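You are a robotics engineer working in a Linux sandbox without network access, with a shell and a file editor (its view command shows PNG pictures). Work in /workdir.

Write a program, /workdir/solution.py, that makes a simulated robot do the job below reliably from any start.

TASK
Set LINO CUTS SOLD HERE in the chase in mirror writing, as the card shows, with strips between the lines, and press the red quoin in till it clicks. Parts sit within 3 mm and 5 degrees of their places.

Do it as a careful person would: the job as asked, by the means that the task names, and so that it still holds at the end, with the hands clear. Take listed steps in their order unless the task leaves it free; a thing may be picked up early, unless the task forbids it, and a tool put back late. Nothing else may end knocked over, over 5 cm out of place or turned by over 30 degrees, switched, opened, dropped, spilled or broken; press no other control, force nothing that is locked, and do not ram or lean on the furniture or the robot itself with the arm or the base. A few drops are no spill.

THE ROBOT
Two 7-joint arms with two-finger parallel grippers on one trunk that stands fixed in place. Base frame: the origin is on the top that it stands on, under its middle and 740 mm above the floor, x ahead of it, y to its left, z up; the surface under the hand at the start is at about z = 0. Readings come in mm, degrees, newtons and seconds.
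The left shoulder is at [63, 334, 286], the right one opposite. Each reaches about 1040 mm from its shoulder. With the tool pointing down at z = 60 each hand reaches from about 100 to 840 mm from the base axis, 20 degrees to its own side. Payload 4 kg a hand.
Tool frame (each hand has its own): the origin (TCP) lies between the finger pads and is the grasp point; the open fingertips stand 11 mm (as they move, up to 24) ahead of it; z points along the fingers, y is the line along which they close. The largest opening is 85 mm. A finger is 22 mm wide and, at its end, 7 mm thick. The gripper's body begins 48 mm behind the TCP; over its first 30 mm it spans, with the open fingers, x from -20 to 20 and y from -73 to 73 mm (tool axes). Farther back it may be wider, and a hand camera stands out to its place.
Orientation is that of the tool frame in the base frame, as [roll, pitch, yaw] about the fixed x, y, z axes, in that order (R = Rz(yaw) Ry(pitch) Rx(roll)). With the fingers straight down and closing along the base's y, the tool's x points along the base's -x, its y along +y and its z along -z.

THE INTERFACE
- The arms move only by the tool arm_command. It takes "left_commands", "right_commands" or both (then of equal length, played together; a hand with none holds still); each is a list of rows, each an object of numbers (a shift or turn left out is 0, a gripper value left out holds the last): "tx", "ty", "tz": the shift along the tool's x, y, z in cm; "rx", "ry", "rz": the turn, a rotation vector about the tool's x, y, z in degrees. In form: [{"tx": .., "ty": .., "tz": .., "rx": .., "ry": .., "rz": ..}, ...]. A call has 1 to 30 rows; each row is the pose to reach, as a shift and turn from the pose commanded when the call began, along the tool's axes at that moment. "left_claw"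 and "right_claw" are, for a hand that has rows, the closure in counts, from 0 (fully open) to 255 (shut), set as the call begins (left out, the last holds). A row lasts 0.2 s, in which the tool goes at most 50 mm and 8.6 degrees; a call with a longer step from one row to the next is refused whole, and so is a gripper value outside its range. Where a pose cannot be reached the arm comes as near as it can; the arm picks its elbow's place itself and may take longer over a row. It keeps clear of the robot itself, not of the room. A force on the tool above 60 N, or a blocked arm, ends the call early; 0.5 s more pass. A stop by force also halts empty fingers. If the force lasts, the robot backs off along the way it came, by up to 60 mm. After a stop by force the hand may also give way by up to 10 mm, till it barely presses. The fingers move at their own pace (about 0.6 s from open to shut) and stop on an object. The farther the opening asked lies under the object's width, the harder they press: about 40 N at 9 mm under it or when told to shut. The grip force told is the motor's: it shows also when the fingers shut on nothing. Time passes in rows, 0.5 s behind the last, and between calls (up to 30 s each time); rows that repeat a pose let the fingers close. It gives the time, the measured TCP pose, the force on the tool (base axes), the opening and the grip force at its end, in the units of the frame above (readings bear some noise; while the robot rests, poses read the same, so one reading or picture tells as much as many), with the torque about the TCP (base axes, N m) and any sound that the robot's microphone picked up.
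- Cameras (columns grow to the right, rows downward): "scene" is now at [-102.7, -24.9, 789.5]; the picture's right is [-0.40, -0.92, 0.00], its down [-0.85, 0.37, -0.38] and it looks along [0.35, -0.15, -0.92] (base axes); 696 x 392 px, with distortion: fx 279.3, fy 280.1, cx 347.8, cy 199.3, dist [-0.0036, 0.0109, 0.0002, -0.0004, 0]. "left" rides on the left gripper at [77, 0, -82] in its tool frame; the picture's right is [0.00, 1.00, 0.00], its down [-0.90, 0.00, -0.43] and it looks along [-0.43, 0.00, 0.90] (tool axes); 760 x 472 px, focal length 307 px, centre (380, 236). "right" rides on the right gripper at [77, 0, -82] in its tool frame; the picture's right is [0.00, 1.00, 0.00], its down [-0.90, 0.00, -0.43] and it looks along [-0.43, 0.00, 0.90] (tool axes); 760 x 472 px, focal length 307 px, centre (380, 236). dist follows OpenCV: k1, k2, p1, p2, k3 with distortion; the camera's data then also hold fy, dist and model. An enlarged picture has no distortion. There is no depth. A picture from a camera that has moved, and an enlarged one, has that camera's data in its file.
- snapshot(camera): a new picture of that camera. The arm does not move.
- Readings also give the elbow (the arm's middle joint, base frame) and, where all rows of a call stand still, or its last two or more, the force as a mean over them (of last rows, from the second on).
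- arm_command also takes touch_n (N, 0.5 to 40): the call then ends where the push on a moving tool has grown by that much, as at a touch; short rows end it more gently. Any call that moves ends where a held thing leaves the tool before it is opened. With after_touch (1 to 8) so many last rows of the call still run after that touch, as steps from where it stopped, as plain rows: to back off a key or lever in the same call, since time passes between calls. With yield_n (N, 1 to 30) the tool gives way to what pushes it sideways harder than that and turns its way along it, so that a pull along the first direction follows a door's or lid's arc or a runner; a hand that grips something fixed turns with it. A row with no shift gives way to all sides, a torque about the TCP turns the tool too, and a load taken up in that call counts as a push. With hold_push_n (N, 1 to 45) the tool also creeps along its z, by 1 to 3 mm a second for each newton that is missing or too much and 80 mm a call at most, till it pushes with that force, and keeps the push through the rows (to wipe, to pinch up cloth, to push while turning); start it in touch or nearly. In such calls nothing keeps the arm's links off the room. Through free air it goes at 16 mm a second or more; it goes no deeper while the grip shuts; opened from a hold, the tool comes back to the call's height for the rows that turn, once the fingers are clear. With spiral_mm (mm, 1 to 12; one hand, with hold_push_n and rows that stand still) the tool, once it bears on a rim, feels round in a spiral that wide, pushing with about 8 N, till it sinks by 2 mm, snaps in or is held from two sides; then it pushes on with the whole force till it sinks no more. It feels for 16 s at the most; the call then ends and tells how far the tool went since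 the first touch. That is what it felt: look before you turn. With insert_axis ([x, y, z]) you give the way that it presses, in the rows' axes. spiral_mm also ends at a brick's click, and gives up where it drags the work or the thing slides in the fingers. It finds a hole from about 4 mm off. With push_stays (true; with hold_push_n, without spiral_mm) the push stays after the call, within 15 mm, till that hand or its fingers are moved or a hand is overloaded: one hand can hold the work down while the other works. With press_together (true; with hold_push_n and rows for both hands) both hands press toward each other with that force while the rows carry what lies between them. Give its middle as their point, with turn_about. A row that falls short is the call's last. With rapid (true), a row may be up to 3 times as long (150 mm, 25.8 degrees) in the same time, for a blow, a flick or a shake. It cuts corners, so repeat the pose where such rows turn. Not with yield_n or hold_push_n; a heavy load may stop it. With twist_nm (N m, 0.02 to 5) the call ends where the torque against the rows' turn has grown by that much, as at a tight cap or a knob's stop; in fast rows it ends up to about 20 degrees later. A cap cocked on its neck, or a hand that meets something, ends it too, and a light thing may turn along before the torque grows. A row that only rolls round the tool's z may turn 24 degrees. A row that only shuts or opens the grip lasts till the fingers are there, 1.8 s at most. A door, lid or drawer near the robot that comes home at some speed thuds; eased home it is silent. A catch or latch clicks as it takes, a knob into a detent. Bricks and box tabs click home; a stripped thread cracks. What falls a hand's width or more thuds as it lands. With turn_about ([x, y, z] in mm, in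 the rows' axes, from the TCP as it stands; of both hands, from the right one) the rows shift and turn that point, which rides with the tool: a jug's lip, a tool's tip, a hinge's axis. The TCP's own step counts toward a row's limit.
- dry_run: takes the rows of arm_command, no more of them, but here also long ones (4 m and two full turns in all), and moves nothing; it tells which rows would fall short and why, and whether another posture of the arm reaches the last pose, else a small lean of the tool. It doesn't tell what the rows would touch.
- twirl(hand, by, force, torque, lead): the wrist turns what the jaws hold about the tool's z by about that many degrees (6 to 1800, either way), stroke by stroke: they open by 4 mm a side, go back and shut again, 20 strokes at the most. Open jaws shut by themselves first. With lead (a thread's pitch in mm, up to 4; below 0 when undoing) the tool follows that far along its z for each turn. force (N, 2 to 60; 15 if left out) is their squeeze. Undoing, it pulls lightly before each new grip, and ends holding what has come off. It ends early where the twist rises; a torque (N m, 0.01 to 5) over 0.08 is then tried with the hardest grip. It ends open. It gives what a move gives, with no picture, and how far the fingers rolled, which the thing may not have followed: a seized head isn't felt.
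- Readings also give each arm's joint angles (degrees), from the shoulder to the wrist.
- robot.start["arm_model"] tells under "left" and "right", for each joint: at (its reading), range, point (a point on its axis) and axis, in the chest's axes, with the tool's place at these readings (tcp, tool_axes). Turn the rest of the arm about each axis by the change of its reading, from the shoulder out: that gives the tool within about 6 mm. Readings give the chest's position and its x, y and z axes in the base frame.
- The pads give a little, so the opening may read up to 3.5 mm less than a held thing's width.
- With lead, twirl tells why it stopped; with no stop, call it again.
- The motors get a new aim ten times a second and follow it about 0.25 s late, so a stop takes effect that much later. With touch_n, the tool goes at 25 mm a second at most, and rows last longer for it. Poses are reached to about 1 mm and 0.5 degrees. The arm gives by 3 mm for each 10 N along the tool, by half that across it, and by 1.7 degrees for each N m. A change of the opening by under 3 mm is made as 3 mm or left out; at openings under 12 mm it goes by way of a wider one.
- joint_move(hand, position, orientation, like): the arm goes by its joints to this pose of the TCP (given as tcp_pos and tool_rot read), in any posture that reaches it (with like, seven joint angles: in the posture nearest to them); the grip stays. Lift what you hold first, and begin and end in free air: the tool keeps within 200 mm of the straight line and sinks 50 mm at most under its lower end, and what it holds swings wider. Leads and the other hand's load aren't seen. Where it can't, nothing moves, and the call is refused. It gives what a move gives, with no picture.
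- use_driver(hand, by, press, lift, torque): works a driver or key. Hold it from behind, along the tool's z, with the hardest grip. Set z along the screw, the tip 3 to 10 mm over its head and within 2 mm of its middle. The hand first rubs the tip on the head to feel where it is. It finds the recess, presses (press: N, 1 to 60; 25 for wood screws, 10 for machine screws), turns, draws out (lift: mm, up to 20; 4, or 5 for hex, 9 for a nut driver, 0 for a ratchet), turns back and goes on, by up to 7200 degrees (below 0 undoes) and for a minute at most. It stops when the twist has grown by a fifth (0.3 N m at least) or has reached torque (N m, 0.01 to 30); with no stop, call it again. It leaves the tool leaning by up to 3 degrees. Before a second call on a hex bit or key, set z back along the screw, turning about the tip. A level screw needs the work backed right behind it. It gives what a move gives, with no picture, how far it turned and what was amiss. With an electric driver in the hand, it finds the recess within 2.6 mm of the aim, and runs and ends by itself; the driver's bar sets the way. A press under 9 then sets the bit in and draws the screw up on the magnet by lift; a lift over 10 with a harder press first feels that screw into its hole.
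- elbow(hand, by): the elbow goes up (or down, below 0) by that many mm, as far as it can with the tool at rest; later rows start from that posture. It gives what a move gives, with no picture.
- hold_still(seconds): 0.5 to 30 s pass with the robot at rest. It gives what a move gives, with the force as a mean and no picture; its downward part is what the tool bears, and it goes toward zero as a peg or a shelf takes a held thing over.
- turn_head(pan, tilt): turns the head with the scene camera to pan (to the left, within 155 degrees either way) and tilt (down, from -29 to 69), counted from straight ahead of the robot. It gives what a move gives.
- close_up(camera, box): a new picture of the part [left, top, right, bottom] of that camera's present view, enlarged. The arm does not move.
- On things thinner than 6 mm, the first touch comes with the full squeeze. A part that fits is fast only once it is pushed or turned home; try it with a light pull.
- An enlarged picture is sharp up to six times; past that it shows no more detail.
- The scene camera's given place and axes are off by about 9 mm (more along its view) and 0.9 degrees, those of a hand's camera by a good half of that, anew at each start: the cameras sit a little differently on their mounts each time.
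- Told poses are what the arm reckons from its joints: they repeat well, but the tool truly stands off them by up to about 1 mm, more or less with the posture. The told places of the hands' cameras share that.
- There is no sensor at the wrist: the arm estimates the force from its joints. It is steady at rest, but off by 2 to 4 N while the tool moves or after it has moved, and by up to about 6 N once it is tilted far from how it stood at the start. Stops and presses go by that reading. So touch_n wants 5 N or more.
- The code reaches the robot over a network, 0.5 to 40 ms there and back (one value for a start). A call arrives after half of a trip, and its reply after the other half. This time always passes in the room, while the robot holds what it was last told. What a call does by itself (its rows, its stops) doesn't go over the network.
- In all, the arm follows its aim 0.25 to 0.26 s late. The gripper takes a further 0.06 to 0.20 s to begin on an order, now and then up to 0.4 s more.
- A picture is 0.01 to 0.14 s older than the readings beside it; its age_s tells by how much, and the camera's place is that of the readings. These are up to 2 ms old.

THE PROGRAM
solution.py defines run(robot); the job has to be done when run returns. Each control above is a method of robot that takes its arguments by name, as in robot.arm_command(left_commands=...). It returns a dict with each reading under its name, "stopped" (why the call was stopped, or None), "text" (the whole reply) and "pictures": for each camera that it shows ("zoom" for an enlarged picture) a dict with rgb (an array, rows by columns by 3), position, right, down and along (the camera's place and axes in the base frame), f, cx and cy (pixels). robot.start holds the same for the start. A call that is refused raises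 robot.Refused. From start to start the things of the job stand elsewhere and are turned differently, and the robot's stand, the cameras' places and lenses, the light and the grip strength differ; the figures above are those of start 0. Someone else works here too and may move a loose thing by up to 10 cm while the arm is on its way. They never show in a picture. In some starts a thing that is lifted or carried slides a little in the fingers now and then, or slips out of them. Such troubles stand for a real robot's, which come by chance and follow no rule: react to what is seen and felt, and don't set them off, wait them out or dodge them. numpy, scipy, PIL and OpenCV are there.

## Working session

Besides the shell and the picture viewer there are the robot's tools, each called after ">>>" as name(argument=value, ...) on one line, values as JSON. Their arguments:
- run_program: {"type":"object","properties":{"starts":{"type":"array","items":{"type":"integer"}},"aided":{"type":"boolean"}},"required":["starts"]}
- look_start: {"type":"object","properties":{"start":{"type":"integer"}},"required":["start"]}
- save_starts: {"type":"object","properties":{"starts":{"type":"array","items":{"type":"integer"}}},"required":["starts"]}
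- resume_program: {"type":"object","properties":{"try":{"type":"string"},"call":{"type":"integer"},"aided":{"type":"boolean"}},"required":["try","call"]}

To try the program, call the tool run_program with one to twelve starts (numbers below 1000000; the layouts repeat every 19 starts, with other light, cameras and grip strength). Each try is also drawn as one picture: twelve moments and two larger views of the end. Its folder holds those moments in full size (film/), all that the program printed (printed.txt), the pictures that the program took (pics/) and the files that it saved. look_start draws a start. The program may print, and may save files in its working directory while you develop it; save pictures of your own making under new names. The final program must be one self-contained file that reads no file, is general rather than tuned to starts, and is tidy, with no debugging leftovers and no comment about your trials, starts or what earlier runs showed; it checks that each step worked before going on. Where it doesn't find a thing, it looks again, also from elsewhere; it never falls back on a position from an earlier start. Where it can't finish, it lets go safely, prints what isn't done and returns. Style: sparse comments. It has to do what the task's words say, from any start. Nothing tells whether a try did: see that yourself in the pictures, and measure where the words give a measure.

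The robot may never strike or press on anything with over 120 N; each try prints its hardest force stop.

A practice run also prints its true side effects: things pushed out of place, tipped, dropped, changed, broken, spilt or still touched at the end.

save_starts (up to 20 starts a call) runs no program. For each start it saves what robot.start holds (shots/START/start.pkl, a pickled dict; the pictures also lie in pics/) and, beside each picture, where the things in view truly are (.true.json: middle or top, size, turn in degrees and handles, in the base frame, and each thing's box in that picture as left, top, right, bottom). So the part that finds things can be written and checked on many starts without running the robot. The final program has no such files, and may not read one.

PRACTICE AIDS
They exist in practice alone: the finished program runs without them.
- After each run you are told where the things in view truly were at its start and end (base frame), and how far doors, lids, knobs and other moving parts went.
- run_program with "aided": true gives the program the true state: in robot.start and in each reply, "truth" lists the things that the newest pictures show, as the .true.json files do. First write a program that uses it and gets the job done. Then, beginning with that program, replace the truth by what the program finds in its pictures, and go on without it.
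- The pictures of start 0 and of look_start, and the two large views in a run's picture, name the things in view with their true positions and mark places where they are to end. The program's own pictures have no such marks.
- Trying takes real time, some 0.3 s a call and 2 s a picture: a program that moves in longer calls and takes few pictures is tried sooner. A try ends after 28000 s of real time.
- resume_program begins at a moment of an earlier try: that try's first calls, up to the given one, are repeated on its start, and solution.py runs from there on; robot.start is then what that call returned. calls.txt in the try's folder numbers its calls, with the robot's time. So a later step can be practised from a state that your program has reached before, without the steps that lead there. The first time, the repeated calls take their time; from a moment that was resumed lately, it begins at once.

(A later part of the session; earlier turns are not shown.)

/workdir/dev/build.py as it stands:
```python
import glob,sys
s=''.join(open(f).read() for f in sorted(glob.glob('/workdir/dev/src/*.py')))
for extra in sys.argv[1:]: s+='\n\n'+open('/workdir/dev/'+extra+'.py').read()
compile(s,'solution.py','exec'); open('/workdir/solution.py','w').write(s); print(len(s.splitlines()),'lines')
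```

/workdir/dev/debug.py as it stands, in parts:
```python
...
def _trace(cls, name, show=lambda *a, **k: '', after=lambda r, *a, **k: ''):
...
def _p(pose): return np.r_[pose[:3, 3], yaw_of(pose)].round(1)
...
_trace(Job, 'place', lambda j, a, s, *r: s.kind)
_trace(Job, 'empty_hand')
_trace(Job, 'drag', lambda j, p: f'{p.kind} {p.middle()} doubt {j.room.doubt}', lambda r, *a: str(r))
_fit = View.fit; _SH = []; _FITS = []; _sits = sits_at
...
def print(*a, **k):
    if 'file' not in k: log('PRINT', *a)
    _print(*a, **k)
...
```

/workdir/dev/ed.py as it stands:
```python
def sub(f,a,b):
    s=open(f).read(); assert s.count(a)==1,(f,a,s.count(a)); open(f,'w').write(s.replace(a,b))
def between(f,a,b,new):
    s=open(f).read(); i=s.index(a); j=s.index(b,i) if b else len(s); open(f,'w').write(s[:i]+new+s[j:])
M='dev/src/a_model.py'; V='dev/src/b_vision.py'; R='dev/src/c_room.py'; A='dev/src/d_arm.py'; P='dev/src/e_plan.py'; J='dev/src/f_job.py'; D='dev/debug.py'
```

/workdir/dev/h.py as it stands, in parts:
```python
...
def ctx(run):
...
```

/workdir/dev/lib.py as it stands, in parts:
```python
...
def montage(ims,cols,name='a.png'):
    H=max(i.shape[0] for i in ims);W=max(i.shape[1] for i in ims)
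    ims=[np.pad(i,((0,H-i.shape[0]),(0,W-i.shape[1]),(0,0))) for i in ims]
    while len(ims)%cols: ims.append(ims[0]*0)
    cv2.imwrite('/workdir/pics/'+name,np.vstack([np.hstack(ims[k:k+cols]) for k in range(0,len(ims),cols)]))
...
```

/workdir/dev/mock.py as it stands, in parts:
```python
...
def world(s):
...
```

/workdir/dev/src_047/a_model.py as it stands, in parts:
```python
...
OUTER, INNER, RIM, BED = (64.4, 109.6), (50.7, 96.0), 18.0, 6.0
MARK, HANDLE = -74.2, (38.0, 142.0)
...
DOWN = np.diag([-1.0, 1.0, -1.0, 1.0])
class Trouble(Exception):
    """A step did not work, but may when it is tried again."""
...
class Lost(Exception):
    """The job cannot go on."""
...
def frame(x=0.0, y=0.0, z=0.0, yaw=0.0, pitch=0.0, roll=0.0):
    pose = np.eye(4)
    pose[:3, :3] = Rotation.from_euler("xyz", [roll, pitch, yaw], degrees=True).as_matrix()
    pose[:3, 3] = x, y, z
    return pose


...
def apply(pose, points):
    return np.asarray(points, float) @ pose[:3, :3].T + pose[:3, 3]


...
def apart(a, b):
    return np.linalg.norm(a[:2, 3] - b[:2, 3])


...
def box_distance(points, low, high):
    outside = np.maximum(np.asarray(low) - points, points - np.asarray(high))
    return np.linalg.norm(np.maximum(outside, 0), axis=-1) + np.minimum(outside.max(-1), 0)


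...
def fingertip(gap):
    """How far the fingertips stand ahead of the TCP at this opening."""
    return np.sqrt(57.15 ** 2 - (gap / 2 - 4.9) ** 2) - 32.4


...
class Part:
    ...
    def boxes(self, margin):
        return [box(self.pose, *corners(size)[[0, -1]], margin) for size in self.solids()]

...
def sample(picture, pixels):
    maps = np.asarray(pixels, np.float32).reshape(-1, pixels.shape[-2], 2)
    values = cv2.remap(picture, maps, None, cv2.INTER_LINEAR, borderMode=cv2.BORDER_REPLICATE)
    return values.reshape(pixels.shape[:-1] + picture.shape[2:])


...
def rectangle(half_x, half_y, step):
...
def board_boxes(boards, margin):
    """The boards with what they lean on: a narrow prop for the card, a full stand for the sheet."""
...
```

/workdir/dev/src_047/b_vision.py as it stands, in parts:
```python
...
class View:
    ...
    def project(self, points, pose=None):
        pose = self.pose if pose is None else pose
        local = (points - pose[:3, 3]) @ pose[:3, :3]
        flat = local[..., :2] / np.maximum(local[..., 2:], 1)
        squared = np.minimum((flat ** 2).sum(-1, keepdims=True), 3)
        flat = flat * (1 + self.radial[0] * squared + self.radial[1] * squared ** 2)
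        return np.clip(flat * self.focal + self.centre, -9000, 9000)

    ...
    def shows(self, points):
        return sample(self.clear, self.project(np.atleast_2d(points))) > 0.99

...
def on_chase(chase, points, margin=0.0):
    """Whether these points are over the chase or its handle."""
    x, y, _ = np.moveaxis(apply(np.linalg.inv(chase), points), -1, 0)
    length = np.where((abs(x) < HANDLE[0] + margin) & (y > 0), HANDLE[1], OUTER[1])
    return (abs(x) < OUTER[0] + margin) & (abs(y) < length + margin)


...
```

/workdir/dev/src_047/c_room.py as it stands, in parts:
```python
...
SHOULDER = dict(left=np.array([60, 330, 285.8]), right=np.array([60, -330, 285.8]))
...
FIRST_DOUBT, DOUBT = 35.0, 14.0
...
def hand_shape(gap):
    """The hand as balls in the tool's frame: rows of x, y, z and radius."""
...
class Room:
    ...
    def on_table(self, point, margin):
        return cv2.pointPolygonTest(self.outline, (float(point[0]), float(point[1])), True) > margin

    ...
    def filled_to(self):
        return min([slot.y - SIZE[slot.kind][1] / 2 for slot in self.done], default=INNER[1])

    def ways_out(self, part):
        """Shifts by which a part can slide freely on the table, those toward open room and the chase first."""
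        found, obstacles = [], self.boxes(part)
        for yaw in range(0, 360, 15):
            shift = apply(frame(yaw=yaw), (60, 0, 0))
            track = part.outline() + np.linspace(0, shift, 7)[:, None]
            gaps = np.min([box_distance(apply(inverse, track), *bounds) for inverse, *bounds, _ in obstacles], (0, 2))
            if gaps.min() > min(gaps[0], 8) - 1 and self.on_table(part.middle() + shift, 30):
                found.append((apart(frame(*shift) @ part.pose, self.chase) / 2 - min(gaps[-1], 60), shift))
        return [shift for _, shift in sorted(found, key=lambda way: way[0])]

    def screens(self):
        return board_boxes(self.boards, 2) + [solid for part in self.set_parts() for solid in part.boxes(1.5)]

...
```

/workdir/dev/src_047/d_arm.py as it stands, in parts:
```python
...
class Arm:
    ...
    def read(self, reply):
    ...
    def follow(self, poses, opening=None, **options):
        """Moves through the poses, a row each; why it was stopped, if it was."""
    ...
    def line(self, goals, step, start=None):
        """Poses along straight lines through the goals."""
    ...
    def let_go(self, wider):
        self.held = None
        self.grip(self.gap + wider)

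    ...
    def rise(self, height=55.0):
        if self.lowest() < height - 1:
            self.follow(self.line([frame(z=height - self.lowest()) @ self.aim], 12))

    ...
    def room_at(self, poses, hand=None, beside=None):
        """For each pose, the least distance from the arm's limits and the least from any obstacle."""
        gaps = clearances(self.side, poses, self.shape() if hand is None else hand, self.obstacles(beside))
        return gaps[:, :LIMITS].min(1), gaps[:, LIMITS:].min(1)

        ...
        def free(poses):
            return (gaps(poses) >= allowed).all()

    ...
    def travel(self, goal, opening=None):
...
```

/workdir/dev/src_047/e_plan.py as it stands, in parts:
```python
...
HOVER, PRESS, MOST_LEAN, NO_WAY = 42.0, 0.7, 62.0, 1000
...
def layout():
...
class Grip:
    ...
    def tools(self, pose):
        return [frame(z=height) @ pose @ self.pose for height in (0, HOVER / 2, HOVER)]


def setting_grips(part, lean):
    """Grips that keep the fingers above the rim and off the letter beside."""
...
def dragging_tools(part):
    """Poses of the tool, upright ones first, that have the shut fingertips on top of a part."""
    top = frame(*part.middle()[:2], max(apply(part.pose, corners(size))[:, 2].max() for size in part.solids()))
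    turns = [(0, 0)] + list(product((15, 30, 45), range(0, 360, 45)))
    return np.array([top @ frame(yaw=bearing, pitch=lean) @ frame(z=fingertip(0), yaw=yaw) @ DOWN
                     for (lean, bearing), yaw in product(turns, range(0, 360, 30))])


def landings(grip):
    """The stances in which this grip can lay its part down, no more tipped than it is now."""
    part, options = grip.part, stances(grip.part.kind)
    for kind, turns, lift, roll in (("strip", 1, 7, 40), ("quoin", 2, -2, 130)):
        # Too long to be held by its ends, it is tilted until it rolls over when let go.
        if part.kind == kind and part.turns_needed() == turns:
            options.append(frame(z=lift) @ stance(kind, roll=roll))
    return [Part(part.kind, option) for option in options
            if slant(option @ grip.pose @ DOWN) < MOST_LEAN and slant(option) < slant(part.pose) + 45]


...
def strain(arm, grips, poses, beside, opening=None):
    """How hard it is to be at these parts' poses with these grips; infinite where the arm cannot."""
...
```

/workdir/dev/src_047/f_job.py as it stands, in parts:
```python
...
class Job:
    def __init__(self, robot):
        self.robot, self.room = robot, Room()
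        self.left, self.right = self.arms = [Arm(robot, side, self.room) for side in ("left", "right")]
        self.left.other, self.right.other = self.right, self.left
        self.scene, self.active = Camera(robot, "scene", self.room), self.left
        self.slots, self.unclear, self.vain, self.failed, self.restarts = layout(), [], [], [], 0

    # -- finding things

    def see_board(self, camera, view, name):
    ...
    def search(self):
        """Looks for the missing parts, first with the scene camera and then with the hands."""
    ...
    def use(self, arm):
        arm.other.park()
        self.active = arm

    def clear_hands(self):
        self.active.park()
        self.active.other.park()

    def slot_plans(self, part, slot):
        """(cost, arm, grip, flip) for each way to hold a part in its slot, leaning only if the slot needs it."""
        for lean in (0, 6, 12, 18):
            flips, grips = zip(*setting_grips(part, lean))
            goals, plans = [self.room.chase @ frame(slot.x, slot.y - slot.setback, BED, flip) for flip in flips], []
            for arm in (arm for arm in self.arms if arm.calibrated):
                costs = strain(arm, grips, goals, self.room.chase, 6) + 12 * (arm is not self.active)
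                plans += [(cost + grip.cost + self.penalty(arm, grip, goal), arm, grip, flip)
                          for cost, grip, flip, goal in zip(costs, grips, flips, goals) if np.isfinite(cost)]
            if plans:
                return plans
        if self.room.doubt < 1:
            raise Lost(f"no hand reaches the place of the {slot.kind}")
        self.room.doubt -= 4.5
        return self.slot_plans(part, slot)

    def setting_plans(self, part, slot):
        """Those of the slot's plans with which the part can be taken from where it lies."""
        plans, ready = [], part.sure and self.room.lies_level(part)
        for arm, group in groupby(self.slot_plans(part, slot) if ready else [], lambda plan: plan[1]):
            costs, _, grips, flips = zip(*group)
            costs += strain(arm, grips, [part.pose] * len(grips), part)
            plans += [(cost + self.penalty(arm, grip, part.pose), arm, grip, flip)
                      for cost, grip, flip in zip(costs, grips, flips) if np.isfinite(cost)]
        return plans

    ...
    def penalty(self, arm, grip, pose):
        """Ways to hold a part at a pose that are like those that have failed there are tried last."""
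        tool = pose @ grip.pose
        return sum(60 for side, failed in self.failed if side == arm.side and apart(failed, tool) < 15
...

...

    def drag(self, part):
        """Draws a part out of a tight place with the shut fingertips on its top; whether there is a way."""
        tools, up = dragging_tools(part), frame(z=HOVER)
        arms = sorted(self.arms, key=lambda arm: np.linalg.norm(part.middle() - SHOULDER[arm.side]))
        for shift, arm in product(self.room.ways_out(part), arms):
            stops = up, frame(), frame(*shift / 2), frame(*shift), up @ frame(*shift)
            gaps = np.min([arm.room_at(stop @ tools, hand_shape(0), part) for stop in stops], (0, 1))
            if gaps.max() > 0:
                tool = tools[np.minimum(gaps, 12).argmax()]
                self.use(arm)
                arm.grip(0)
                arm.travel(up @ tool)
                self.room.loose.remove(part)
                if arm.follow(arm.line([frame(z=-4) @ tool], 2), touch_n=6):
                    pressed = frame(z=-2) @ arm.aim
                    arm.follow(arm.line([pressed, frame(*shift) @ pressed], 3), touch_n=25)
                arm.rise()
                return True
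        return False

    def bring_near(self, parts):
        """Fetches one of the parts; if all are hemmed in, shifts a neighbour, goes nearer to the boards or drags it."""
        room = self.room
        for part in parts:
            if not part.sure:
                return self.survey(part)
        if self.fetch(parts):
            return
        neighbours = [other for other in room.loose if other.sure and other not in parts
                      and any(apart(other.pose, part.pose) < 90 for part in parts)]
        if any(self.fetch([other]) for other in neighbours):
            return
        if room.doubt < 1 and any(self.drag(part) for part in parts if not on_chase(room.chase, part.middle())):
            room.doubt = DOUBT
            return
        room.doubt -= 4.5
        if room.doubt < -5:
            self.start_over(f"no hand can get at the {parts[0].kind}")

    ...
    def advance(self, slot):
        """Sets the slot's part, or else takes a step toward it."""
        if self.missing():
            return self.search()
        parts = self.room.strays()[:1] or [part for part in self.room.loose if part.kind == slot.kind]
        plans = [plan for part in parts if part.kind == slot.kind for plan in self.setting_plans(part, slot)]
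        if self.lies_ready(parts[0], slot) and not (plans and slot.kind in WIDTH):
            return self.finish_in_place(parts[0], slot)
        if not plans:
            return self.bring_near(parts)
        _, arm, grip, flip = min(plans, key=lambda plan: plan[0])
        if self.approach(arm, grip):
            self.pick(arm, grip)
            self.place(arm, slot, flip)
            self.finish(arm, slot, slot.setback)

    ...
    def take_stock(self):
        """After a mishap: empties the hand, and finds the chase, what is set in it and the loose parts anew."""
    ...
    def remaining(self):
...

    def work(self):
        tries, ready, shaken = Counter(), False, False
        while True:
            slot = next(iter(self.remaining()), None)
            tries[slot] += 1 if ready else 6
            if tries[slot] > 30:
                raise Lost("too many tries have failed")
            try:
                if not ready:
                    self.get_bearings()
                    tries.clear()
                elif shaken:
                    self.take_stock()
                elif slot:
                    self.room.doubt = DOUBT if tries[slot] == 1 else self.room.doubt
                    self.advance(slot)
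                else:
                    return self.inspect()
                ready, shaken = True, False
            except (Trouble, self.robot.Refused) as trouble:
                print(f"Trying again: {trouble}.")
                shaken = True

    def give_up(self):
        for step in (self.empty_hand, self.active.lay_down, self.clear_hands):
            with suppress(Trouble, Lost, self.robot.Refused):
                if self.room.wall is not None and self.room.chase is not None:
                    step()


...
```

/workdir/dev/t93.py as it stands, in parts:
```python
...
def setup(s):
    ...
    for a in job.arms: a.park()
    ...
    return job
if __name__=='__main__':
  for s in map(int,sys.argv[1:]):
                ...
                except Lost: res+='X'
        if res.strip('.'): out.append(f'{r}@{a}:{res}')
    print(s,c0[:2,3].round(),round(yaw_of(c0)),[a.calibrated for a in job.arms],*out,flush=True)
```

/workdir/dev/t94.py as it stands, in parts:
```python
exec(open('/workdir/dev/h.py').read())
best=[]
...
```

```bash
cd /workdir; cat dev/src/b_vision.py
```

```text
# ---------------------------------------------------------------- vision

# How far a fitted pose may shift and turn.
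LEVEL, ASKEW, GRIPPED = (15, 15, 0, 0, 0, 30), (15, 15, 12, 20, 20, 30), (5, 1.5, 0, 0, 0, 5)
UNCALIBRATED = (50, 50, 10, 1, 1, 30)


def white_balance(rgb):
    """Gains that bring the green table to a standard colour; None if too little of it shows."""
    pixels = cv2.blur(rgb, (3, 3))[::3, ::3].reshape(-1, 3).astype(np.float32)
    red, green, blue = np.log(pixels.T + 4)
    greenness = (green - (red + blue) / 2) * (abs(red - blue) < 0.5) * (green > 3.6)
    most = np.percentile(greenness, 92)
    if most < 0.1:
        return None
    return np.float32([135, 160, 128]) / np.median(pixels[greenness > most - 0.07], axis=0)


def colours(rgb):
    """Soft masks of the colours that matter."""
    red, green, blue = np.moveaxis(rgb + 4, -1, 0)
    a, b = np.log(red / green), np.log(blue / green)
    table = np.minimum(ramp(-a, 0.05, 0.11), ramp(-b, 0.06, 0.14))
    warm, hue = ramp(a - b, 0.22, 0.4) * (1 - table), (green - blue) / np.maximum(red - blue, 1)
    grey, yellow, crimson = 1 - table - warm, ramp(hue, 0.42, 0.5), ramp(-hue, -0.24, -0.16)
    return dict(table=table, wood=warm * yellow, strip=warm * (1 - yellow - crimson), quoin=warm * crimson,
                grey=grey, dark=grey * ramp(-green, -175, -145), paper=grey * ramp(green, 105, 145),
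                glare=grey * ramp(green, 130, 160) * ramp(a - b, 0.07, 0.14), bright=(red - 0.6 * blue) / 160)


class View:
    """A picture with its camera, corrected by `fix` in the camera's own axes."""

    def __init__(self, picture, fix, gains, room):
        self.rgb, self.room = picture["rgb"].astype(np.float32) * gains, room
        # What is overexposed bleeds over its edges, which shifts them and makes them less true.
        self.burnt = np.float32(ramp(np.float32(picture["rgb"]), 238, 252).sum(2))
        self.bleed = np.interp(gains[1], (0.72, 0.84), (1.5, 1))
        self.told = frame(*picture["position"])
        self.told[:3, :3] = np.column_stack([picture[axis] for axis in ("right", "down", "along")])
        self.pose = self.told @ twist(fix)
        self.focal = np.array([picture["f"], picture.get("fy", picture["f"])])
        self.centre = np.array([picture["cx"], picture["cy"]]) - 0.5
        self.radial = picture.get("dist", (0, 0))[:2]
        self.clear = np.zeros(self.rgb.shape[:2], np.float32)
        self.clear[2:-2, 2:-2] = 1

    def project(self, points, pose=None):
        pose = self.pose if pose is None else pose
        local = (points - pose[:3, 3]) @ pose[:3, :3]
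        flat = local[..., :2] / np.maximum(local[..., 2:], 1)
        squared = np.minimum((flat ** 2).sum(-1, keepdims=True), 3)
        flat = flat * (1 + self.radial[0] * squared + self.radial[1] * squared ** 2)
        return np.clip(flat * self.focal + self.centre, -9000, 9000)

    def hide_fingers(self, tool, gap):
        tip = fingertip(gap)
        profile = [(11, 0, tip), (11, 8, tip), (9, 16, tip - 12), (12, 0, tip - 38), (9, 22, tip - 36)]
        links = [(18, 12 - gap / 2, -55), (14, 38 - gap / 12, -55), (16, 0, tip - 40), (14, 26, tip - 36)]
        for side, shape in product((-1, 1), (profile, links)):
            points = apply(tool, [(s * x, side * (gap / 2 + y), z) for x, y, z in shape for s in (-1, 1)])
            cv2.fillConvexPoly(self.clear, cv2.convexHull(self.project(points).astype(np.int32)), 0)

    def shows(self, points):
        return sample(self.clear, self.project(np.atleast_2d(points))) > 0.99

    def unscreened(self, points):
        """Whether the lines of sight through these points miss all that could hide a loose part or pass for one."""
        free, eye = np.ones(points.shape[:-1], bool), self.pose[:3, 3]
        for inverse, low, high, margin in self.room.screens():
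            start, rays = apply(inverse, eye), (points - eye) @ inverse[:3, :3].T + 1e-9
            lengths = np.sort([(low - start - margin) / rays, (high - start + margin) / rays], axis=0)
            enter, leave = lengths[0].max(-1), lengths[1].min(-1)
            free &= (enter > leave) | (leave < 0) | (enter * (eye[2] - points[..., 2]) > eye[2])
        return free

    def share(self, colour, points):
        """How much of a colour these points show; none if most of them are hidden."""
        seen = self.shows(points)
        return colours(sample(self.rgb, self.project(points)))[colour][seen].mean() if seen.mean() > 0.3 else 0.0

    def at_height(self, points, height):
        """Where the lines of sight through these points have this height."""
        rays = self.pose[:3, 3] - points
        return points + rays * (height - points[..., 2:]) / rays[..., 2:]

    def grain(self, point):
        """Millimetres to a pixel at this point."""
        return max((point - self.pose[:3, 3]) @ self.pose[:3, 2], 1) / self.focal[0]

    def from_above(self, centre, cells, step, only_loose=False):
        """Colour masks of the level plane through `centre`; rows run along y, columns along x."""
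        ticks = [np.arange(-n, n + 1) * step for n in np.broadcast_to(cells, 2)]
        x, y = np.meshgrid(*ticks)
        points = np.dstack([x, y, 0 * x]) + centre
        pixels = self.project(points)
        soft = cv2.GaussianBlur(self.rgb, (0, 0), float(np.clip(0.35 * step / self.grain(centre), 0.5, 4)))
        seen = sample(self.clear, pixels) * (not only_loose or self.unscreened(points))
        masks = {name: mask * seen for name, mask in colours(sample(soft, pixels)).items()}
        return dict(masks, seen=seen, points=points)

    def edge_points(self, edges, pose, reach):
        """Looks for the model's edges within `reach`: model points, their pixels, normals, share found."""
        normals = np.c_[edges[:, 2:4], np.zeros(len(edges))]
        eye = relative(pose, self.pose)[:2, 3]
        facing = ((eye - edges[:, :2]) * edges[:, 2:4]).sum(1) > 0
        model = np.c_[edges[:, :2], np.where(facing, edges[:, 4], edges[:, 5])]
        usable = np.isfinite(model[:, 2])
        model, normals, mix, power = model[usable], normals[usable], edges[usable, 6:9], edges[usable, 9, None, None]
        pixels = self.project(apply(pose, model))
        tangent = unit(self.project(apply(pose, model + np.cross(normals, [0, 0, 1]))) - pixels)
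        across = tangent[:, ::-1] * [1, -1]
        scale = ((self.project(apply(pose, model + normals)) - pixels) * across).sum(1)
        across, span = across * np.sign(scale)[:, None], np.maximum(abs(scale) * reach, 1.5 * self.bleed)
        steps = np.arange(-2 * int(span.max(initial=0).clip(0, 60)) - 10, 0) / 2
        steps = np.r_[steps, 0, -steps[::-1]]
        line = pixels[:, None] + steps[:, None] * across[:, None]
        within = abs(steps) <= span[:, None]
        visible = ((sample(self.clear, line) > 0.99) | ~within).all(1)
        profile = sum(sample(self.rgb, line + k * tangent[:, None]) for k in (-1.5, -0.5, 0.5, 1.5)) / 4
        contrast, slope = (gaussian_filter1d(np.einsum("nsc,nc->ns", values, mix), 2.2, axis=1, order=1)
                           for values in (profile, profile ** power))
        best, rows = np.where(within, slope, -np.inf).argmax(1), np.arange(len(model))
        before, peak, after = (slope[rows, np.clip(best + k, 0, len(steps) - 1)] for k in (-1, 0, 1))
        found = visible & (peak >= before) & (peak >= after) & (contrast[rows, best] > 0.7)
        offset = steps[best] + 0.25 * (before - after) / np.minimum(before - 2 * peak + after, -1e-6)
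        pixels = pixels + offset[:, None] * across
        pixels += 0.45 * across * np.diff(sample(self.burnt, pixels[:, None] + [[-2.5], [2.5]] * across[:, None]))
        return model[found], pixels[found], across[found], visible

    def fit(self, edges, pose, reaches, freedom=LEVEL):
        """Moves the pose so that the edges lie on the picture's; gives it and the share that agree."""
        freedom, change = np.array(freedom, float), np.zeros(6)
        grain = self.grain(pose[:3, 3])
        noise = self.bleed * max(0.35, 0.08 / grain)
        for reach in reaches:
            model, pixels, across, visible = self.edge_points(edges, pose @ twist(change), reach)
            if len(model) < 15:
                return pose, 0.0

            def misfit(vector):
                return ((self.project(apply(pose @ twist(vector), model)) - pixels) * across).sum(1)

            for spread in np.maximum(np.array([1, 0.5, 0.25, 0.1]) * reach / grain, 2 * noise):
                errors = misfit(change)
                jacobian = np.column_stack([(misfit(change + 0.01 * axis) - errors) / 0.01 for axis in np.eye(6)])
                weights = 0.1 / noise ** 2 / (1 + (errors / spread) ** 2) ** 2
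                stiffness = 1 / np.maximum(freedom, 1e-5) ** 2
                normal = jacobian.T @ (weights[:, None] * jacobian) + np.diag(stiffness)
                change = change - np.linalg.solve(normal, jacobian.T @ (weights * errors) + stiffness * change)
        agree = (abs(misfit(change)) < self.bleed * max(0.9, 0.45 / grain)).sum()
        return pose @ twist(change), agree / max(visible.sum(), 0.4 * len(visible))


def fit_part(view, kind, pose, reaches, freedom):
    """Like View.fit; the top and the foot of a long part's end look alike, so both readings are tried."""
    edges = part_edges(kind)
    pose, share = view.fit(edges, pose, reaches, freedom)
    if kind in WIDTH:
        return pose, share
    fits = [view.fit(edges, pose @ frame(x=shift), (1.2, reaches[-1]), freedom) for shift in (0, -1.6, 1.6, -3.2, 3.2)]
    return max(fits, key=lambda fit: fit[1])


def stencil(kind, x, y):
    """What the colour masks should show over a thing: (mask's name, values, where they count)."""
    def within(half_x, half_y):
        return np.minimum(ramp(half_x - abs(x), -1, 1), ramp(half_y - abs(y), -1, 1))

    if kind == "chase":
        around, whole = within(OUTER[0] + 20, OUTER[1] + 20), within(*OUTER)
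        return [("table", 1 - whole, around), ("dark", whole, around - within(*INNER)),
                ("quoin", within(*INNER) * (y < MARK), whole)]
    half_x, half_y = SIZE[kind][0] / 2, SIZE[kind][1] / 2
    if kind in WIDTH:
        ink = sample(cv2.GaussianBlur(glyph(kind), (0, 0), 8), np.dstack([x, y]) * 10 + 200)
        return [("bright", 1 - ink, within(half_x - 0.5, half_y - 0.5)), ("grey", ink, np.hypot(x, y) < 20)]
    return [(kind, within(half_x + 2, half_y + 2), within(half_x + 14, half_y + 14))]


@lru_cache(None)
def templates(kinds, cells, step):
    x, y = np.meshgrid(*[np.arange(-cells, cells + 1) * step] * 2)
    labels = [(kind, yaw) for kind in kinds for yaw in range(0, 180 if kind in SYMMETRIC else 360, 5)]
    layers = {}
    for kind, yaw in labels:
        c, s = np.cos(np.radians(yaw)), np.sin(np.radians(yaw))
        for name, values, weight in stencil(kind, c * x + s * y, c * y - s * x):
            weight = weight.ravel() / weight.sum()
            values = values.ravel() - values.ravel() @ weight
            layers.setdefault(name, []).append((weight * values / np.sqrt(weight @ values ** 2), weight))
    return labels, {name: np.array(pairs, np.float32).transpose(1, 2, 0).copy() for name, pairs in layers.items()}


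def match(view, kinds, centre, half, slack, step):
    """The kind and pose that correlate best with the picture near `centre`, and how well."""
    cells, shifts = round(half / step), round(slack / step)
    labels, layers = templates(kinds, cells, step)
    masks, score = view.from_above(centre, cells + shifts, step), 0
    for name, (values, weight) in layers.items():
        windows = np.lib.stride_tricks.sliding_window_view(masks[name], (2 * cells + 1,) * 2)
        windows = windows.reshape((2 * shifts + 1) ** 2, -1).astype(np.float32)
        variance = windows ** 2 @ weight - (windows @ weight) ** 2
        score = score + windows @ values / np.sqrt(variance + 2e-3) / len(layers)
    place, best = np.unravel_index(score.argmax(), score.shape)
    row, column = divmod(place, 2 * shifts + 1)
    kind, yaw = labels[best]
    return kind, frame(centre[0] + (column - shifts) * step, centre[1] + (row - shifts) * step, 0, yaw), score.max()


def on_chase(chase, points, margin=0.0):
    """Whether these points are over the chase or its handle."""
    x, y, _ = np.moveaxis(apply(np.linalg.inv(chase), points), -1, 0)
    length = np.where((abs(x) < HANDLE[0] + margin) & (y > 0), HANDLE[1], OUTER[1])
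    return (abs(x) < OUTER[0] + margin) & (abs(y) < length + margin)


def spots(view, window, chase):
    """Places amid the table's green, or on the chase, that have the colour of a block, a strip or the quoin."""
    low, high = window
    masks = view.from_above(np.r_[(low + high) / 2, 12], np.ceil((high - low) / 6).astype(int), 3.0, only_loose=True)
    table = cv2.blur(masks["table"], (31, 31)) / np.maximum(cv2.blur(masks["seen"], (31, 31)), 0.2)
    table[on_chase(chase, masks["points"])] = 1
    found = []
    for name, least, spacing in (("wood", 0.2, 11), ("strip", 0.25, 21), ("quoin", 0.25, 21)):
        density = cv2.GaussianBlur(masks[name], (0, 0), 3)
        peaks = (density == maximum_filter(density, spacing)) & (density > least) & (table > 0.25)
        found += [(name, point) for point in masks["points"][peaks]]
    return found


def identify(view, kinds, point, floor=0):
    """The part of one of these kinds that stands face up at a spot, or None; on the chase it may be askew."""
    if kinds == ("quoin",):
        _, share, pose, kind = lyings([view], kinds, point, (floor,))[0]
        likely, reaches = share > 0.35 and slant(pose) < 45, (4, 2, 1.2)
    else:
        height, window = (7, (66, 48, 3.0)) if "strip" in kinds else (21.5, (21, 13.5, 1.5))
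        reaches = (7, 4, 2, 1.2) if "strip" in kinds else (2.5, 1.5, 1)
        kind, pose, score = match(view, kinds, np.r_[point[:2], floor + height], *window)
        likely, pose = score > (0.3 if floor else 0.55), frame(z=floor) @ pose
    if not likely:
        return None
    poses = [pose @ frame(yaw=yaw) for yaw in (range(0, 180, 30) if kind == "O" else [0])]
    fits = [fit_part(view, kind, pose, reaches, LEVEL) for pose in poses]
    fits += [fit_part(view, kind, pose, (4, *reaches), ASKEW) for pose in poses if floor]
    pose, share = max(fits, key=lambda fit: fit[1] + 0.1 * (abs(fit[0][2, 3] - floor) < 1e-3))
    x, y, z = SIZE[kind]
    whole = view.shows(apply(pose, [(i * x / 2, j * y / 3, z) for i, j in product((-1, 1), repeat=2)]))
    part = Part(kind, pose)
    if share < 0.55 or whole.sum() < 3 or any(other.distance(part.middle()) < 0 for other in view.room.set_parts()):
        return None
    return part


def silhouette(kind, pose, eye, centre, cells, step):
    """A part as it shows on the level plane through `centre`: its body as 1, its letter or knob as 2."""
    def pixels(points):
        rays = apply(pose, points) - eye
        flat = eye + rays * (centre[2] - eye[2]) / rays[:, 2:]
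        return np.round(16 * ((flat - centre)[:, :2] / step + cells)).astype(np.int32)

    picture = np.zeros((2 * cells + 1,) * 2, np.uint8)
    body = cv2.convexHull(pixels(corners(SIZE[kind])))
    cv2.fillConvexPoly(picture, body, 1, shift=4)
    if kind == "quoin":
        knob = np.maximum(corners(KNOB), (-np.inf, -np.inf, SIZE[kind][2]))
        cv2.fillConvexPoly(picture, cv2.convexHull(pixels(knob)), 2, shift=4)
    if kind in WIDTH:
        lines = [pixels(np.c_[line, [(BODY + FACE) / 2] * len(line)]) for line in strokes(kind)]
        cv2.polylines(picture, lines, False, 2, round(3 / step), shift=4)
    if apply(np.linalg.inv(pose), eye)[2] < SIZE[kind][2]:
        cv2.fillConvexPoly(picture, body, 1, shift=4)
    return picture


def cover(views, kind, poses, slack, step):
    """Of these poses, shifted by up to `slack`, the one that explains most colour: that area, its share, the pose."""
    centre = Part(kind, poses[0]).middle()
    cells, shifts = round((36 if kind in WIDTH else 70) / step), round(slack / step)
    scores, areas = np.zeros((len(poses), 2 * shifts + 1, 2 * shifts + 1)), np.full(len(poses), 1e-6)
    for view in views:
        masks, eye = view.from_above(centre, cells + shifts, step, only_loose=True), view.pose[:3, 3]
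        glare = masks["glare"] * (kind in WIDTH)
        evidence = np.float32(2 * np.array([masks[colour_of(kind)] + glare, masks["grey"] - glare]) - masks["seen"])
        if kind == "quoin":
            # Red counts for less where the chase's own mark shows.
            bed = apply(np.linalg.inv(view.room.chase), view.at_height(masks["points"], BED))
            evidence[0, box_distance(bed, (-INNER[0], -INNER[1], 0), (INNER[0], MARK, RIM)) < 2] *= 0.5
        cell = (step * eye[2] / (eye[2] - centre[2])) ** 2
        for index, pose in enumerate(poses):
            picture = silhouette(kind, pose, eye, centre, cells, step)
            areas[index] += cell * np.count_nonzero(picture)
            for value, layer in enumerate(evidence, 1):
                scores[index] += cell * cv2.matchTemplate(layer, np.float32(picture == value), cv2.TM_CCORR)
    index, row, column = np.unravel_index(scores.argmax(), scores.shape)
    shift = frame((column - shifts) * step, (row - shifts) * step)
    return scores.max(), scores.max() / areas[index], shift @ poses[index]


def cover_near(views, part, slack, changes=None):
    """Like cover, over small changes of a part's pose about its middle: turns on the spot, unless others are given."""
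    pivot = frame(*part.middle())
    changes = changes or [frame(yaw=yaw) for yaw in range(-12, 13, 2)]
    return cover(views, part.kind, [pivot @ change @ relative(pivot, part.pose) for change in changes], slack, 1.0)


def lyings(views, kinds, point, floors):
    """Like cover, for each of these kinds in every stance and on every floor, best first; the kind is told last."""
    results = []
    for kind, floor in product(kinds, floors):
        place = views[0].at_height(point, floor + 12)
        for lying in stances(kind):
            poses = [frame(*place[:2], floor, yaw) @ lying for yaw in range(0, 360, 10)]
            rough = cover(views, kind, poses, 18 if kind in WIDTH else 48, 2.0)[2]
            results.append((*cover_near(views, Part(kind, rough), 4), kind))
    return sorted(results, key=lambda result: -result[0])


def locate(views, kinds, point):
    """The part that views from several sides show at a point, however it lies or leans; or None."""
    floors = views[0].room.floors(point)
    results = lyings(views, kinds, point, floors)[:4]
    for _, _, pose, kind in results[:4 if len(floors) > 1 else 1]:
        for size in (14, 14, 7, 7, 3, 3):
            changes = [twist(size * np.array([0, 0, z / 4, *turn])) for z, *turn in product((0, -1, 1), repeat=4)]
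            area, share, pose = cover_near(views, Part(kind, pose), 4, changes)
        results.append((area / 1.05, share, pose, kind))
    _, share, pose, kind = max(results, key=lambda result: result[0])
    return Part(kind, pose) if share > 0.4 else None


def find_again(view, part):
    """Brings a part's pose up to date; whether the view shows it near where it was."""
    if not view.room.lies_level(part):
        # One view tells less than the survey did, so it only counts where the part has clearly moved.
        _, share, pose = cover_near([view], part, 14)
        part.pose = pose if share > 0.6 and apart(pose, part.pose) > 5 else part.pose
        return share > 0.25
    if part.stands_on_table():
        seen = identify(view, kinds_of(colour_of(part.kind)), part.middle())
    else:
        seen = identify(view, (part.kind,), part.middle(), BED)
    if seen is None:
        pose, share = view.fit(part_edges(part.kind), part.pose, (2.5, 1.5, 1))
        seen = Part(part.kind, pose) if share > 0.7 else None
    if seen is None or seen.kind != part.kind:
        return False
    turned = part.kind in SYMMETRIC and relative(part.pose, seen.pose)[0, 0] < 0
    part.pose = seen.pose @ frame(yaw=180 * turned)
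    return True


def sits_at(view, kind, place):
    """Whether the view shows such a part seated at this place in the chase."""
    def band(colour, half, y, z):
        return view.share(colour, apply(place, [(x, y, z) for x in np.linspace(-half, half, 41)])) > 0.6

    if kind == "strip":
        return band("strip", 40, 0, 12) and any(band("grey", 40, -10.5, z) for z in (0, 12))
    if kind == "quoin":
        # Its place is marked in red, so it is known by its bright knob.
        return all(band("paper", 18, y, KNOB[2]) for y in (-2.5, 2.5))
    fits = [view.fit(letter_edges(kind), place @ frame(y=-back), (3, 2, 1.2), (5, 5, 0, 0, 0, 3)) for back in (0, 4)]
    pose, share = max(fits, key=lambda fit: fit[1])
    x, y, _, _, _, yaw = abs(untwist(relative(place, pose)))
    return share > 0.5 and x < 2.6 and y < 2.4 and yaw < (8 if kind in "COS" else 4.5)


def find_chase(view, near=None, filled_to=INNER[1]):
    """The chase's pose, sought near a place or else at every red spot; None if it does not show."""
    if near is None:
        masks = view.from_above(np.array([450.0, 0, 6]), (130, 170), 5.0)
        density = cv2.GaussianBlur(masks["quoin"], (0, 0), 3) * cv2.blur(masks["dark"], (15, 15))
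        places = masks["points"][(density == maximum_filter(density, 25)) & (density > 0.04)]
    else:
        places = [near[:3, 3]]
    matches = [match(view, ("chase",), np.r_[place[:2], 12], 150, 126, 6.0) for place in places]
    _, pose, score = max(matches, key=lambda found: found[2], default=(None, None, 0))
    if score < 0.5:
        return None
    pose, share = view.fit(chase_edges(filled_to), pose, (9, 9, 5, 3, 1.5), UNCALIBRATED)
    return frame(*view.at_height(pose[:3, 3], 0), yaw_of(pose)) if share > 0.45 else None


def find_board(view, name):
    """The pose of a leaning board, sought where paper meets table, and how well it fits."""
    above = view.from_above(np.array([500.0, 0, 3]), (160, 200), 5.0)
    foot = (cv2.blur(above["paper"], (9, 9)) > 0.1) & (cv2.blur(above["table"], (9, 9)) > 0.15)
    if name == "card":
        foot &= cv2.blur(above["quoin"], (41, 41)) > 0.02
    places = above["points"][::2, ::2][foot[::2, ::2]] * [1, 1, 0]
    masks, counts = colours(cv2.GaussianBlur(view.rgb, (0, 0), 0.6)), view.clear.copy()
    if name == "sheet" and "card" in view.room.boards:
        card = view.project(board_corners("card", view.room.boards["card"]))
        cv2.fillConvexPoly(counts, cv2.convexHull(card.astype(np.int32)), 0)

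    def scores(origins, yaws, blur):
        total, marks = 0, board_marks(name)
        for colour, sign, points in marks:
            layer = np.float32(sign * (2 * masks[colour] - 1) * counts)
            layer = cv2.GaussianBlur(layer, (0, 0), blur * view.focal[0] / 280)
            pixels = (view.project(origins[:, None] + apply(frame(yaw=yaw), points)) for yaw in yaws)
            total = total + np.array([sample(layer, some).mean(1) for some in pixels]) / len(marks)
        return total

    def refined(origin, yaw):
        for blur, step in ((0.7, 3), (0.3, 1)):
            origins = origin + step * np.array(list(product(range(-6, 7), range(-6, 7), [0])))
            yaws = yaw + step * np.arange(-2, 2.1, 0.5)
            fine = scores(origins, yaws, blur)
            row, column = np.unravel_index(fine.argmax(), fine.shape)
            origin, yaw = origins[column], yaws[row]
        return frame(*origin, yaw), fine.max()

    found = [(None, 0)]
    if len(places):
        coarse = scores(places, np.arange(0, 360, 4), 1.5)
        for _ in range(6):
            row, column = np.unravel_index(coarse.argmax(), coarse.shape)
            found.append(refined(places[column], 4 * row))
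            coarse[:, np.linalg.norm(places - places[column], axis=1) < 50] = -1
    return max(found, key=lambda result: result[1])


def table_map(view):
    """Where the table's bare top shows, and the points of that map."""
    masks = view.from_above(np.array([400.0, 0, 0]), (200, 240), 5.0)
    bare = cv2.morphologyEx((masks["table"] > 0.4).astype(np.uint8), cv2.MORPH_OPEN, np.ones((5, 5), np.uint8))
    count, labels, stats, _ = cv2.connectedComponentsWithStats(bare)
    large = [label for label in range(1, count) if stats[label, cv2.CC_STAT_AREA] > 800]
    return np.isin(labels, large).astype(np.uint8), masks["points"]


def table_outline(view):
    bare, points = table_map(view)
    return cv2.approxPolyDP(cv2.convexHull(points[bare > 0][:, :2].astype(np.float32)), 7, True)[:, 0]


def find_wall(view, boards):
    """The wall stands at the table's edge behind the boards; its frame's y points into it."""
    outline = table_outline(view)
    sides = np.roll(outline, -1, axis=0) - outline
    beyond = outline + sides / 2 + 25 * unit(sides)[:, ::-1] * [1, -1]
    lengths = np.linalg.norm(sides, axis=1) * view.shows(np.c_[beyond, np.zeros(len(beyond))])
    yaws = yaw_of(next(iter(boards.values()))) + np.arange(-35, 35, 0.5)
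    off = wrap(4 * (np.degrees(np.arctan2(sides[:, 1], sides[:, 0])) - yaws[:, None])) / 4
    turn = frame(yaw=yaws[(np.exp(-(off / 2.5) ** 2) @ lengths).argmax()])
    tops = [board_corners(name, pose)[:, :2] for name, pose in boards.items()]
    return turn @ frame(y=(np.vstack([outline] + tops) @ turn[:2, 1]).max())


def calibrate(views, seen, known=None):
    """The camera's correction, the chase's pose and the misfit, from views and the chase as each shows it."""
    edges, chase = chase_edges(), seen[0] if known is None else known
    unknown, spread = np.zeros(9), np.r_[[4] * 3, [0.7] * 3, [50 if known is None else 1e-3] * 3]

    def chase_at(values):
        return chase @ frame(values[6], values[7], 0, values[8])

    poses = [view.fit(edges, pose, (9, 9, 5, 3, 1.5), UNCALIBRATED)[0] for view, pose in zip(views, seen)]
    for reach in (2, 2, 1.2):
        found = [view.edge_points(edges, pose, reach)[:3] for view, pose in zip(views, poses)]

        def misfit(values):
            errors = []
            for view, (model, pixels, across) in zip(views, found):
                expected = view.project(apply(chase_at(values), model), view.told @ twist(values[:6]))
                errors.append(((expected - pixels) * across).sum(1) * view.grain(chase[:3, 3]))
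            return np.concatenate(errors)

        def cost(values):
            errors = misfit(values)
            return np.r_[errors / np.sqrt(1 + abs(errors) / 0.3), values / spread]

        unknown = least_squares(cost, unknown, x_scale=spread).x
        for view in views:
            view.pose = view.told @ twist(unknown[:6])
        poses = [view.fit(edges, chase_at(unknown), (3, 1.5))[0] for view in views]
    return unknown[:6], chase_at(unknown), np.percentile(abs(misfit(unknown)), 75)
```

```bash
cd /workdir; cat > dev/t95.py <<'E'
exec(open('/workdir/dev/h.py').read())
c=ctx('047_start353'); ch=c['chase']; ims=[]
calls=[k for k,f in sorted(c['M'].items()) if 'zoom' not in f and 'scene' not in f][:10]
for z in (6,10,14,18):
    acc=[]
    for call in calls:
        v,_=c['view'](call); x,y=np.meshgrid(np.arange(-50,50,.25),np.arange(155,95,-.25)); P=apply(ch,np.dstack([x,y,0*x+z]))
        if v.shows(P[::40,::40].reshape(-1,3)).all(): acc.append(sample(v.rgb,v.project(P)))
    im=np.mean(acc,0).clip(0,255).astype(np.uint8)[:,:,::-1].copy(); cv2.putText(im,f'z{z} n{len(acc)}',(4,14),0,.5,(0,255,255),1)
    for yy in (130,135,140): cv2.line(im,(0,int((155-yy)*4)),(30,int((155-yy)*4)),(0,0,255),1)
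    ims.append(im)
montage(ims,2)
E
python3 dev/t95.py
```

```text
(no output)
```

View /workdir/pics/a.png

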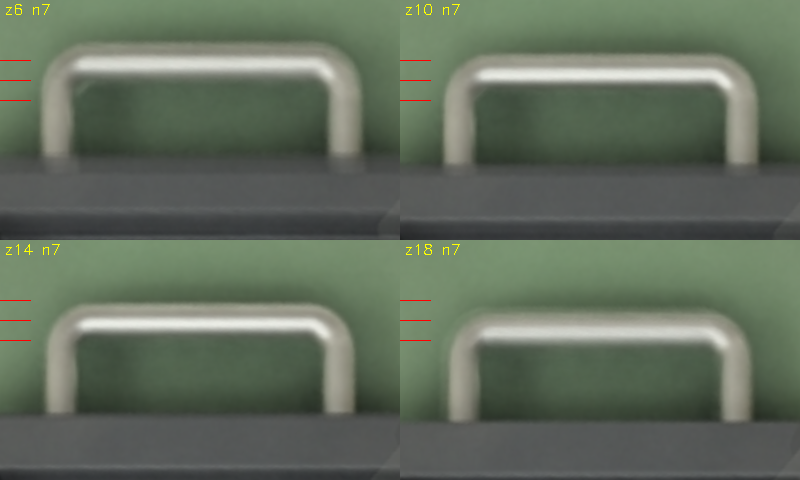

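```bash
cd /workdir; python3 - <<'E'
exec(open('dev/ed.py').read())
between(R,'    def ways_out(self, part):','    def screens(self):','''    def slides(self, outline, beside, length):
        """(room at the end, shift) for each way in which a thing with this outline can slide freely on the table."""
        obstacles = self.boxes(beside)
        for yaw in range(0, 360, 15):
            shift = apply(frame(yaw=yaw), (length, 0, 0))
            track = outline + np.linspace(0, shift, 7)[:, None]
            gaps = np.min([box_distance(apply(inverse, track), *bounds) for inverse, *bounds, _ in obstacles], (0, 2))
            if gaps.min() > min(gaps[0], 8) - 1 and self.on_table(outline.mean(0) + shift, 30):
                yield gaps[-1], shift

    def ways_out(self, part):
        """Shifts that are free to a part, those toward open room and the chase first."""
        found = [(apart(frame(*shift) @ part.pose, self.chase) / 2 - min(gap, 60), shift)
                 for gap, shift in self.slides(part.outline(), part, 60)]
        return [shift for _, shift in sorted(found, key=lambda way: way[0])]

    def chase_shifts(self):
        """Shifts that are free to the chase, the short ones first."""
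        points = np.vstack([rectangle(*OUTER, 8)[0], rectangle(*HANDLE, 8)[0]])
        outline = apply(self.chase, np.c_[points[points[:, 1] >= -OUTER[1]], [BED] * sum(points[:, 1] >= -OUTER[1])])
        return [shift for length in (45, 70, 95) for _, shift in self.slides(outline, self.chase, length)]

''')
sub(R,'''        points = np.vstack([rectangle(*OUTER, 8)[0], rectangle(*HANDLE, 8)[0]])
        outline = apply(self.chase, np.c_[points[points[:, 1] >= -OUTER[1]], [BED] * sum(points[:, 1] >= -OUTER[1])])
''','''        points = np.vstack([rectangle(*OUTER, 8)[0], np.maximum(rectangle(*HANDLE, 8)[0], (-np.inf, 0))])
        outline = apply(self.chase, np.c_[points, [BED] * len(points)])
''')
sub(P,'''def landings(grip):''','''def rim_tools(filled_to):
    """Poses of the tool in the chase's frame, astride the handle or a stretch of the rim that is still free."""
    x, y = np.add(OUTER, INNER) / 2
    places = [(0, HANDLE[1] - 3, 0), (0, -y, 0)]
    places += [(side * x, along, 90) for side in (-1, 1) for along in (-70, 0, 70) if along < filled_to - 20]
    return np.array([frame(x, y, BED + 2 + fingertip(0), yaw + flip) @ DOWN
                     for (x, y, yaw), flip in product(places, (0, 180))])


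def landings(grip):''')
between(J,'    def slot_plans(self, part, slot):','    def setting_plans(','''    def slot_plans(self, part, slot, shift=(0, 0, 0)):
        """(cost, arm, grip, flip) for each way to hold a part in its slot, leaning only if the slot needs it."""
        place, plans = frame(*shift) @ self.room.chase @ frame(slot.x, slot.y - slot.setback, BED), []
        for lean in (0, 6, 12, 18):
            flips, grips = zip(*setting_grips(part, lean))
            goals = [place @ frame(yaw=flip) for flip in flips]
            for arm in (arm for arm in self.arms if arm.calibrated):
                costs = strain(arm, grips, goals, self.room.chase, 6) + 12 * (arm is not self.active)
                plans += [(cost + grip.cost + self.penalty(arm, grip, goal), arm, grip, flip)
                          for cost, grip, flip, goal in zip(costs, grips, flips, goals) if np.isfinite(cost)]
            if plans:
                break
        return plans

    def in_reach(self, slot, shift=(0, 0, 0)):
        return bool(self.slot_plans(Part(slot.kind, frame()), slot, shift))

''')
between(J,'    def drag(self, part):','    def bring_near(','''    def prepare_slide(self, tools, shifts, opening, beside):
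        """Brings a hand over one of the tool poses, from which it can make one of the shifts: (pose, shift) or None."""
        arms, up = sorted(self.arms, key=lambda arm: apart(tools[0], frame(*SHOULDER[arm.side]))), frame(z=HOVER)
        for shift in shifts:
            stops, hand = (up, frame(), frame(*shift / 2), frame(*shift), up @ frame(*shift)), hand_shape(opening)
            for arm in arms:
                gaps = np.min([arm.room_at(stop @ tools, hand, beside) for stop in stops], (0, 1))
                if gaps.max() > 0:
                    tool = tools[np.minimum(gaps, 12).argmax()]
                    self.use(arm)
                    arm.grip(opening)
                    arm.travel(up @ tool)
                    return tool, shift
        return None

    def drag(self, part):
        """Draws a part out of a tight place with the shut fingertips on its top; whether there is a way."""
        plan = self.prepare_slide(dragging_tools(part), self.room.ways_out(part), 0, part)
        if plan:
            arm, (tool, shift) = self.active, plan
            self.room.loose.remove(part)
            if arm.follow(arm.line([frame(z=-4) @ tool], 2), touch_n=6):
                pressed = frame(z=-2) @ arm.aim
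                arm.follow(arm.line([pressed, frame(*shift) @ pressed], 3), touch_n=25)
            arm.rise()
        return bool(plan)

    def shift_chase(self):
        """Slides the chase to where the hands reach all the places that are left in it; whether there is a way."""
        room = self.room
        shifts = (shift for shift in room.chase_shifts() if all(self.in_reach(slot, shift) for slot in self.remaining()))
        plan = self.prepare_slide(room.chase @ rim_tools(room.filled_to()), shifts, 24, room.chase)
        if plan:
            arm, (tool, shift) = self.active, plan
            if arm.follow(arm.line([tool], 3), touch_n=8):
                raise Trouble("the fingers met something on their way down to the chase")
            arm.grip(0)
            arm.follow(arm.line([frame(*shift) @ tool], 3), touch_n=25)
            arm.let_go(24 - arm.gap)
            room.chase = frame(*(arm.tool - tool)[:2, 3]) @ room.chase
            self.take_stock()
        return bool(plan)

    def make_room(self, slot):
        """For a slot that no hand reaches: goes nearer to what stands around, or shifts the chase."""
        room = self.room
        if room.doubt < DOUBT and self.shift_chase():
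            room.doubt = DOUBT
        elif room.doubt > 1:
            room.doubt -= 4.5
        else:
            raise Lost(f"no hand reaches the place of the {slot.kind}")

''')
sub(J,'''            return self.search()
        parts =''','''            return self.search()
        if not self.in_reach(slot):
            return self.make_room(slot)
        parts =''')
sub(J,'''        self.slots, self.unclear, self.vain, self.failed, self.restarts = layout(), [], [], [], 0
''','''        self.slots, self.unclear, self.vain, self.failed, self.restarts = layout(), [], [], [], 0
        # A picture that shows too little may also make the sums on it fail.
        self.mishaps = Trouble, robot.Refused, ValueError, cv2.error
''')
sub(J,"except (Trouble, self.robot.Refused) as trouble:","except self.mishaps as trouble:")
sub(J,"with suppress(Trouble, Lost, self.robot.Refused):","with suppress(Lost, *self.mishaps):")
sub(D,"_trace(Job, 'empty_hand')","_trace(Job, 'empty_hand')\n_trace(Job, 'shift_chase', lambda j: f'{_p(j.room.chase)} doubt {j.room.doubt}', lambda r, j: f'{r} {_p(j.room.chase)}')")
E
awk 'length>120' dev/src/*.py; python3 dev/build.py debug
cat > dev/t96.py <<'E'
exec(open('/workdir/dev/t93.py').read().split("if __name__")[0])
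for s in map(int,sys.argv[1:]):
    job=setup(s); room=job.room; c0=room.chase.copy(); out=[]; parts=[Part(k,p) for k,p in world(s)[3]]; job.take_stock=lambda: job.active.rise(); tmax=0
    for r in (60,100):
      for a in range(0,360,45):
        room.chase=frame(*apply(frame(yaw=a),(r,0,0)))@c0; res=''; room.done=[]; room.doubt=14.
        ol=apply(room.chase,np.c_[rectangle(*OUTER,8)[0],np.full(len(rectangle(*OUTER,8)[0]),6)]); ol=np.vstack([ol,apply(room.chase,[(-38,142,12),(38,142,12)])])
        if min(box_distance(apply(i,ol),lo,hi).min() for i,lo,hi,_ in board_boxes(room.boards,0)+room.boxes(room.chase)[:1])<0: continue
        room.loose=[p for p in parts if not on_chase(room.chase,p.outline(),2).any()]
        job.clear_hands()
        try:
          for slot in job.slots:
            room.doubt=14.
            for _ in range(12):
                if job.in_reach(slot): break
                b=room.chase.copy(); t=time.time(); job.make_room(slot); tmax=max(tmax,time.time()-t)
                res+=f'[{job.slots.index(slot)}:{apart(b,room.chase):.0f}]' if apart(b,room.chase) else 'd'
            room.done.append(slot); room.loose=[p for p in room.loose if p not in [p for p in room.loose if p.kind==slot.kind][:1]]
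        except (Lost,Trouble) as e: res+=f'X{job.slots.index(slot)}'+('' if isinstance(e,Lost) else str(e))
        if res: out.append(f'{r}@{a}:{res}')
    print(s,*out,f'tmax {tmax:.0f}',flush=True)
E
export OMP_NUM_THREADS=1 OPENBLAS_NUM_THREADS=1; time (python3 dev/t96.py 0 2 4 6 8 10 12 14 16 18 > /tmp/a.txt 2>&1 & python3 dev/t96.py 1 3 5 7 9 11 13 15 17 > /tmp/b.txt 2>&1; wait); cat /tmp/a.txt /tmp/b.txt | sort -n
```

```text
        shifts = (shift for shift in room.chase_shifts() if all(self.in_reach(slot, shift) for slot in self.remaining()))
2158 lines
0 60@135:d[19:45] 60@180:dd[15:45] 60@225:d[19:45] 100@225:d[14:45] tmax 0
1 tmax 0
2 tmax 0
3 100@180:dd[15:45] 100@225:dd[19:45] tmax 0
4 60@180:d[14:45]d 60@225:d[14:45] 60@270:d 100@135:ddd[17:45] 100@180:d[9:70] 100@225:dd[14:70]d 100@270:d tmax 3
5 60@180:d[19:45] 100@135:d 100@180:d[14:45]d 100@225:dd[15:45] tmax 0
6 tmax 0
7 60@180:d[19:45] 60@225:d[19:45] 100@135:d[18:45] 100@225:d[14:45] tmax 0
8 100@180:ddd[16:45] 100@225:dd[15:45] tmax 0
9 tmax 0
10 tmax 0
11 100@180:d[19:45] tmax 0
12 tmax 0
13 tmax 0
14 60@135:dd[18:45] 60@180:d[19:45] 60@225:d[19:45] 100@90:d 100@135:dd[14:45]d 100@180:d[14:70] 100@225:d[14:45] tmax 3
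15 tmax 0
16 100@135:d[19:45] 100@180:d[19:45] tmax 0
17 tmax 0
18 tmax 0
real	1m32.943s
user	2m34.289s
sys	0m4.306s
```

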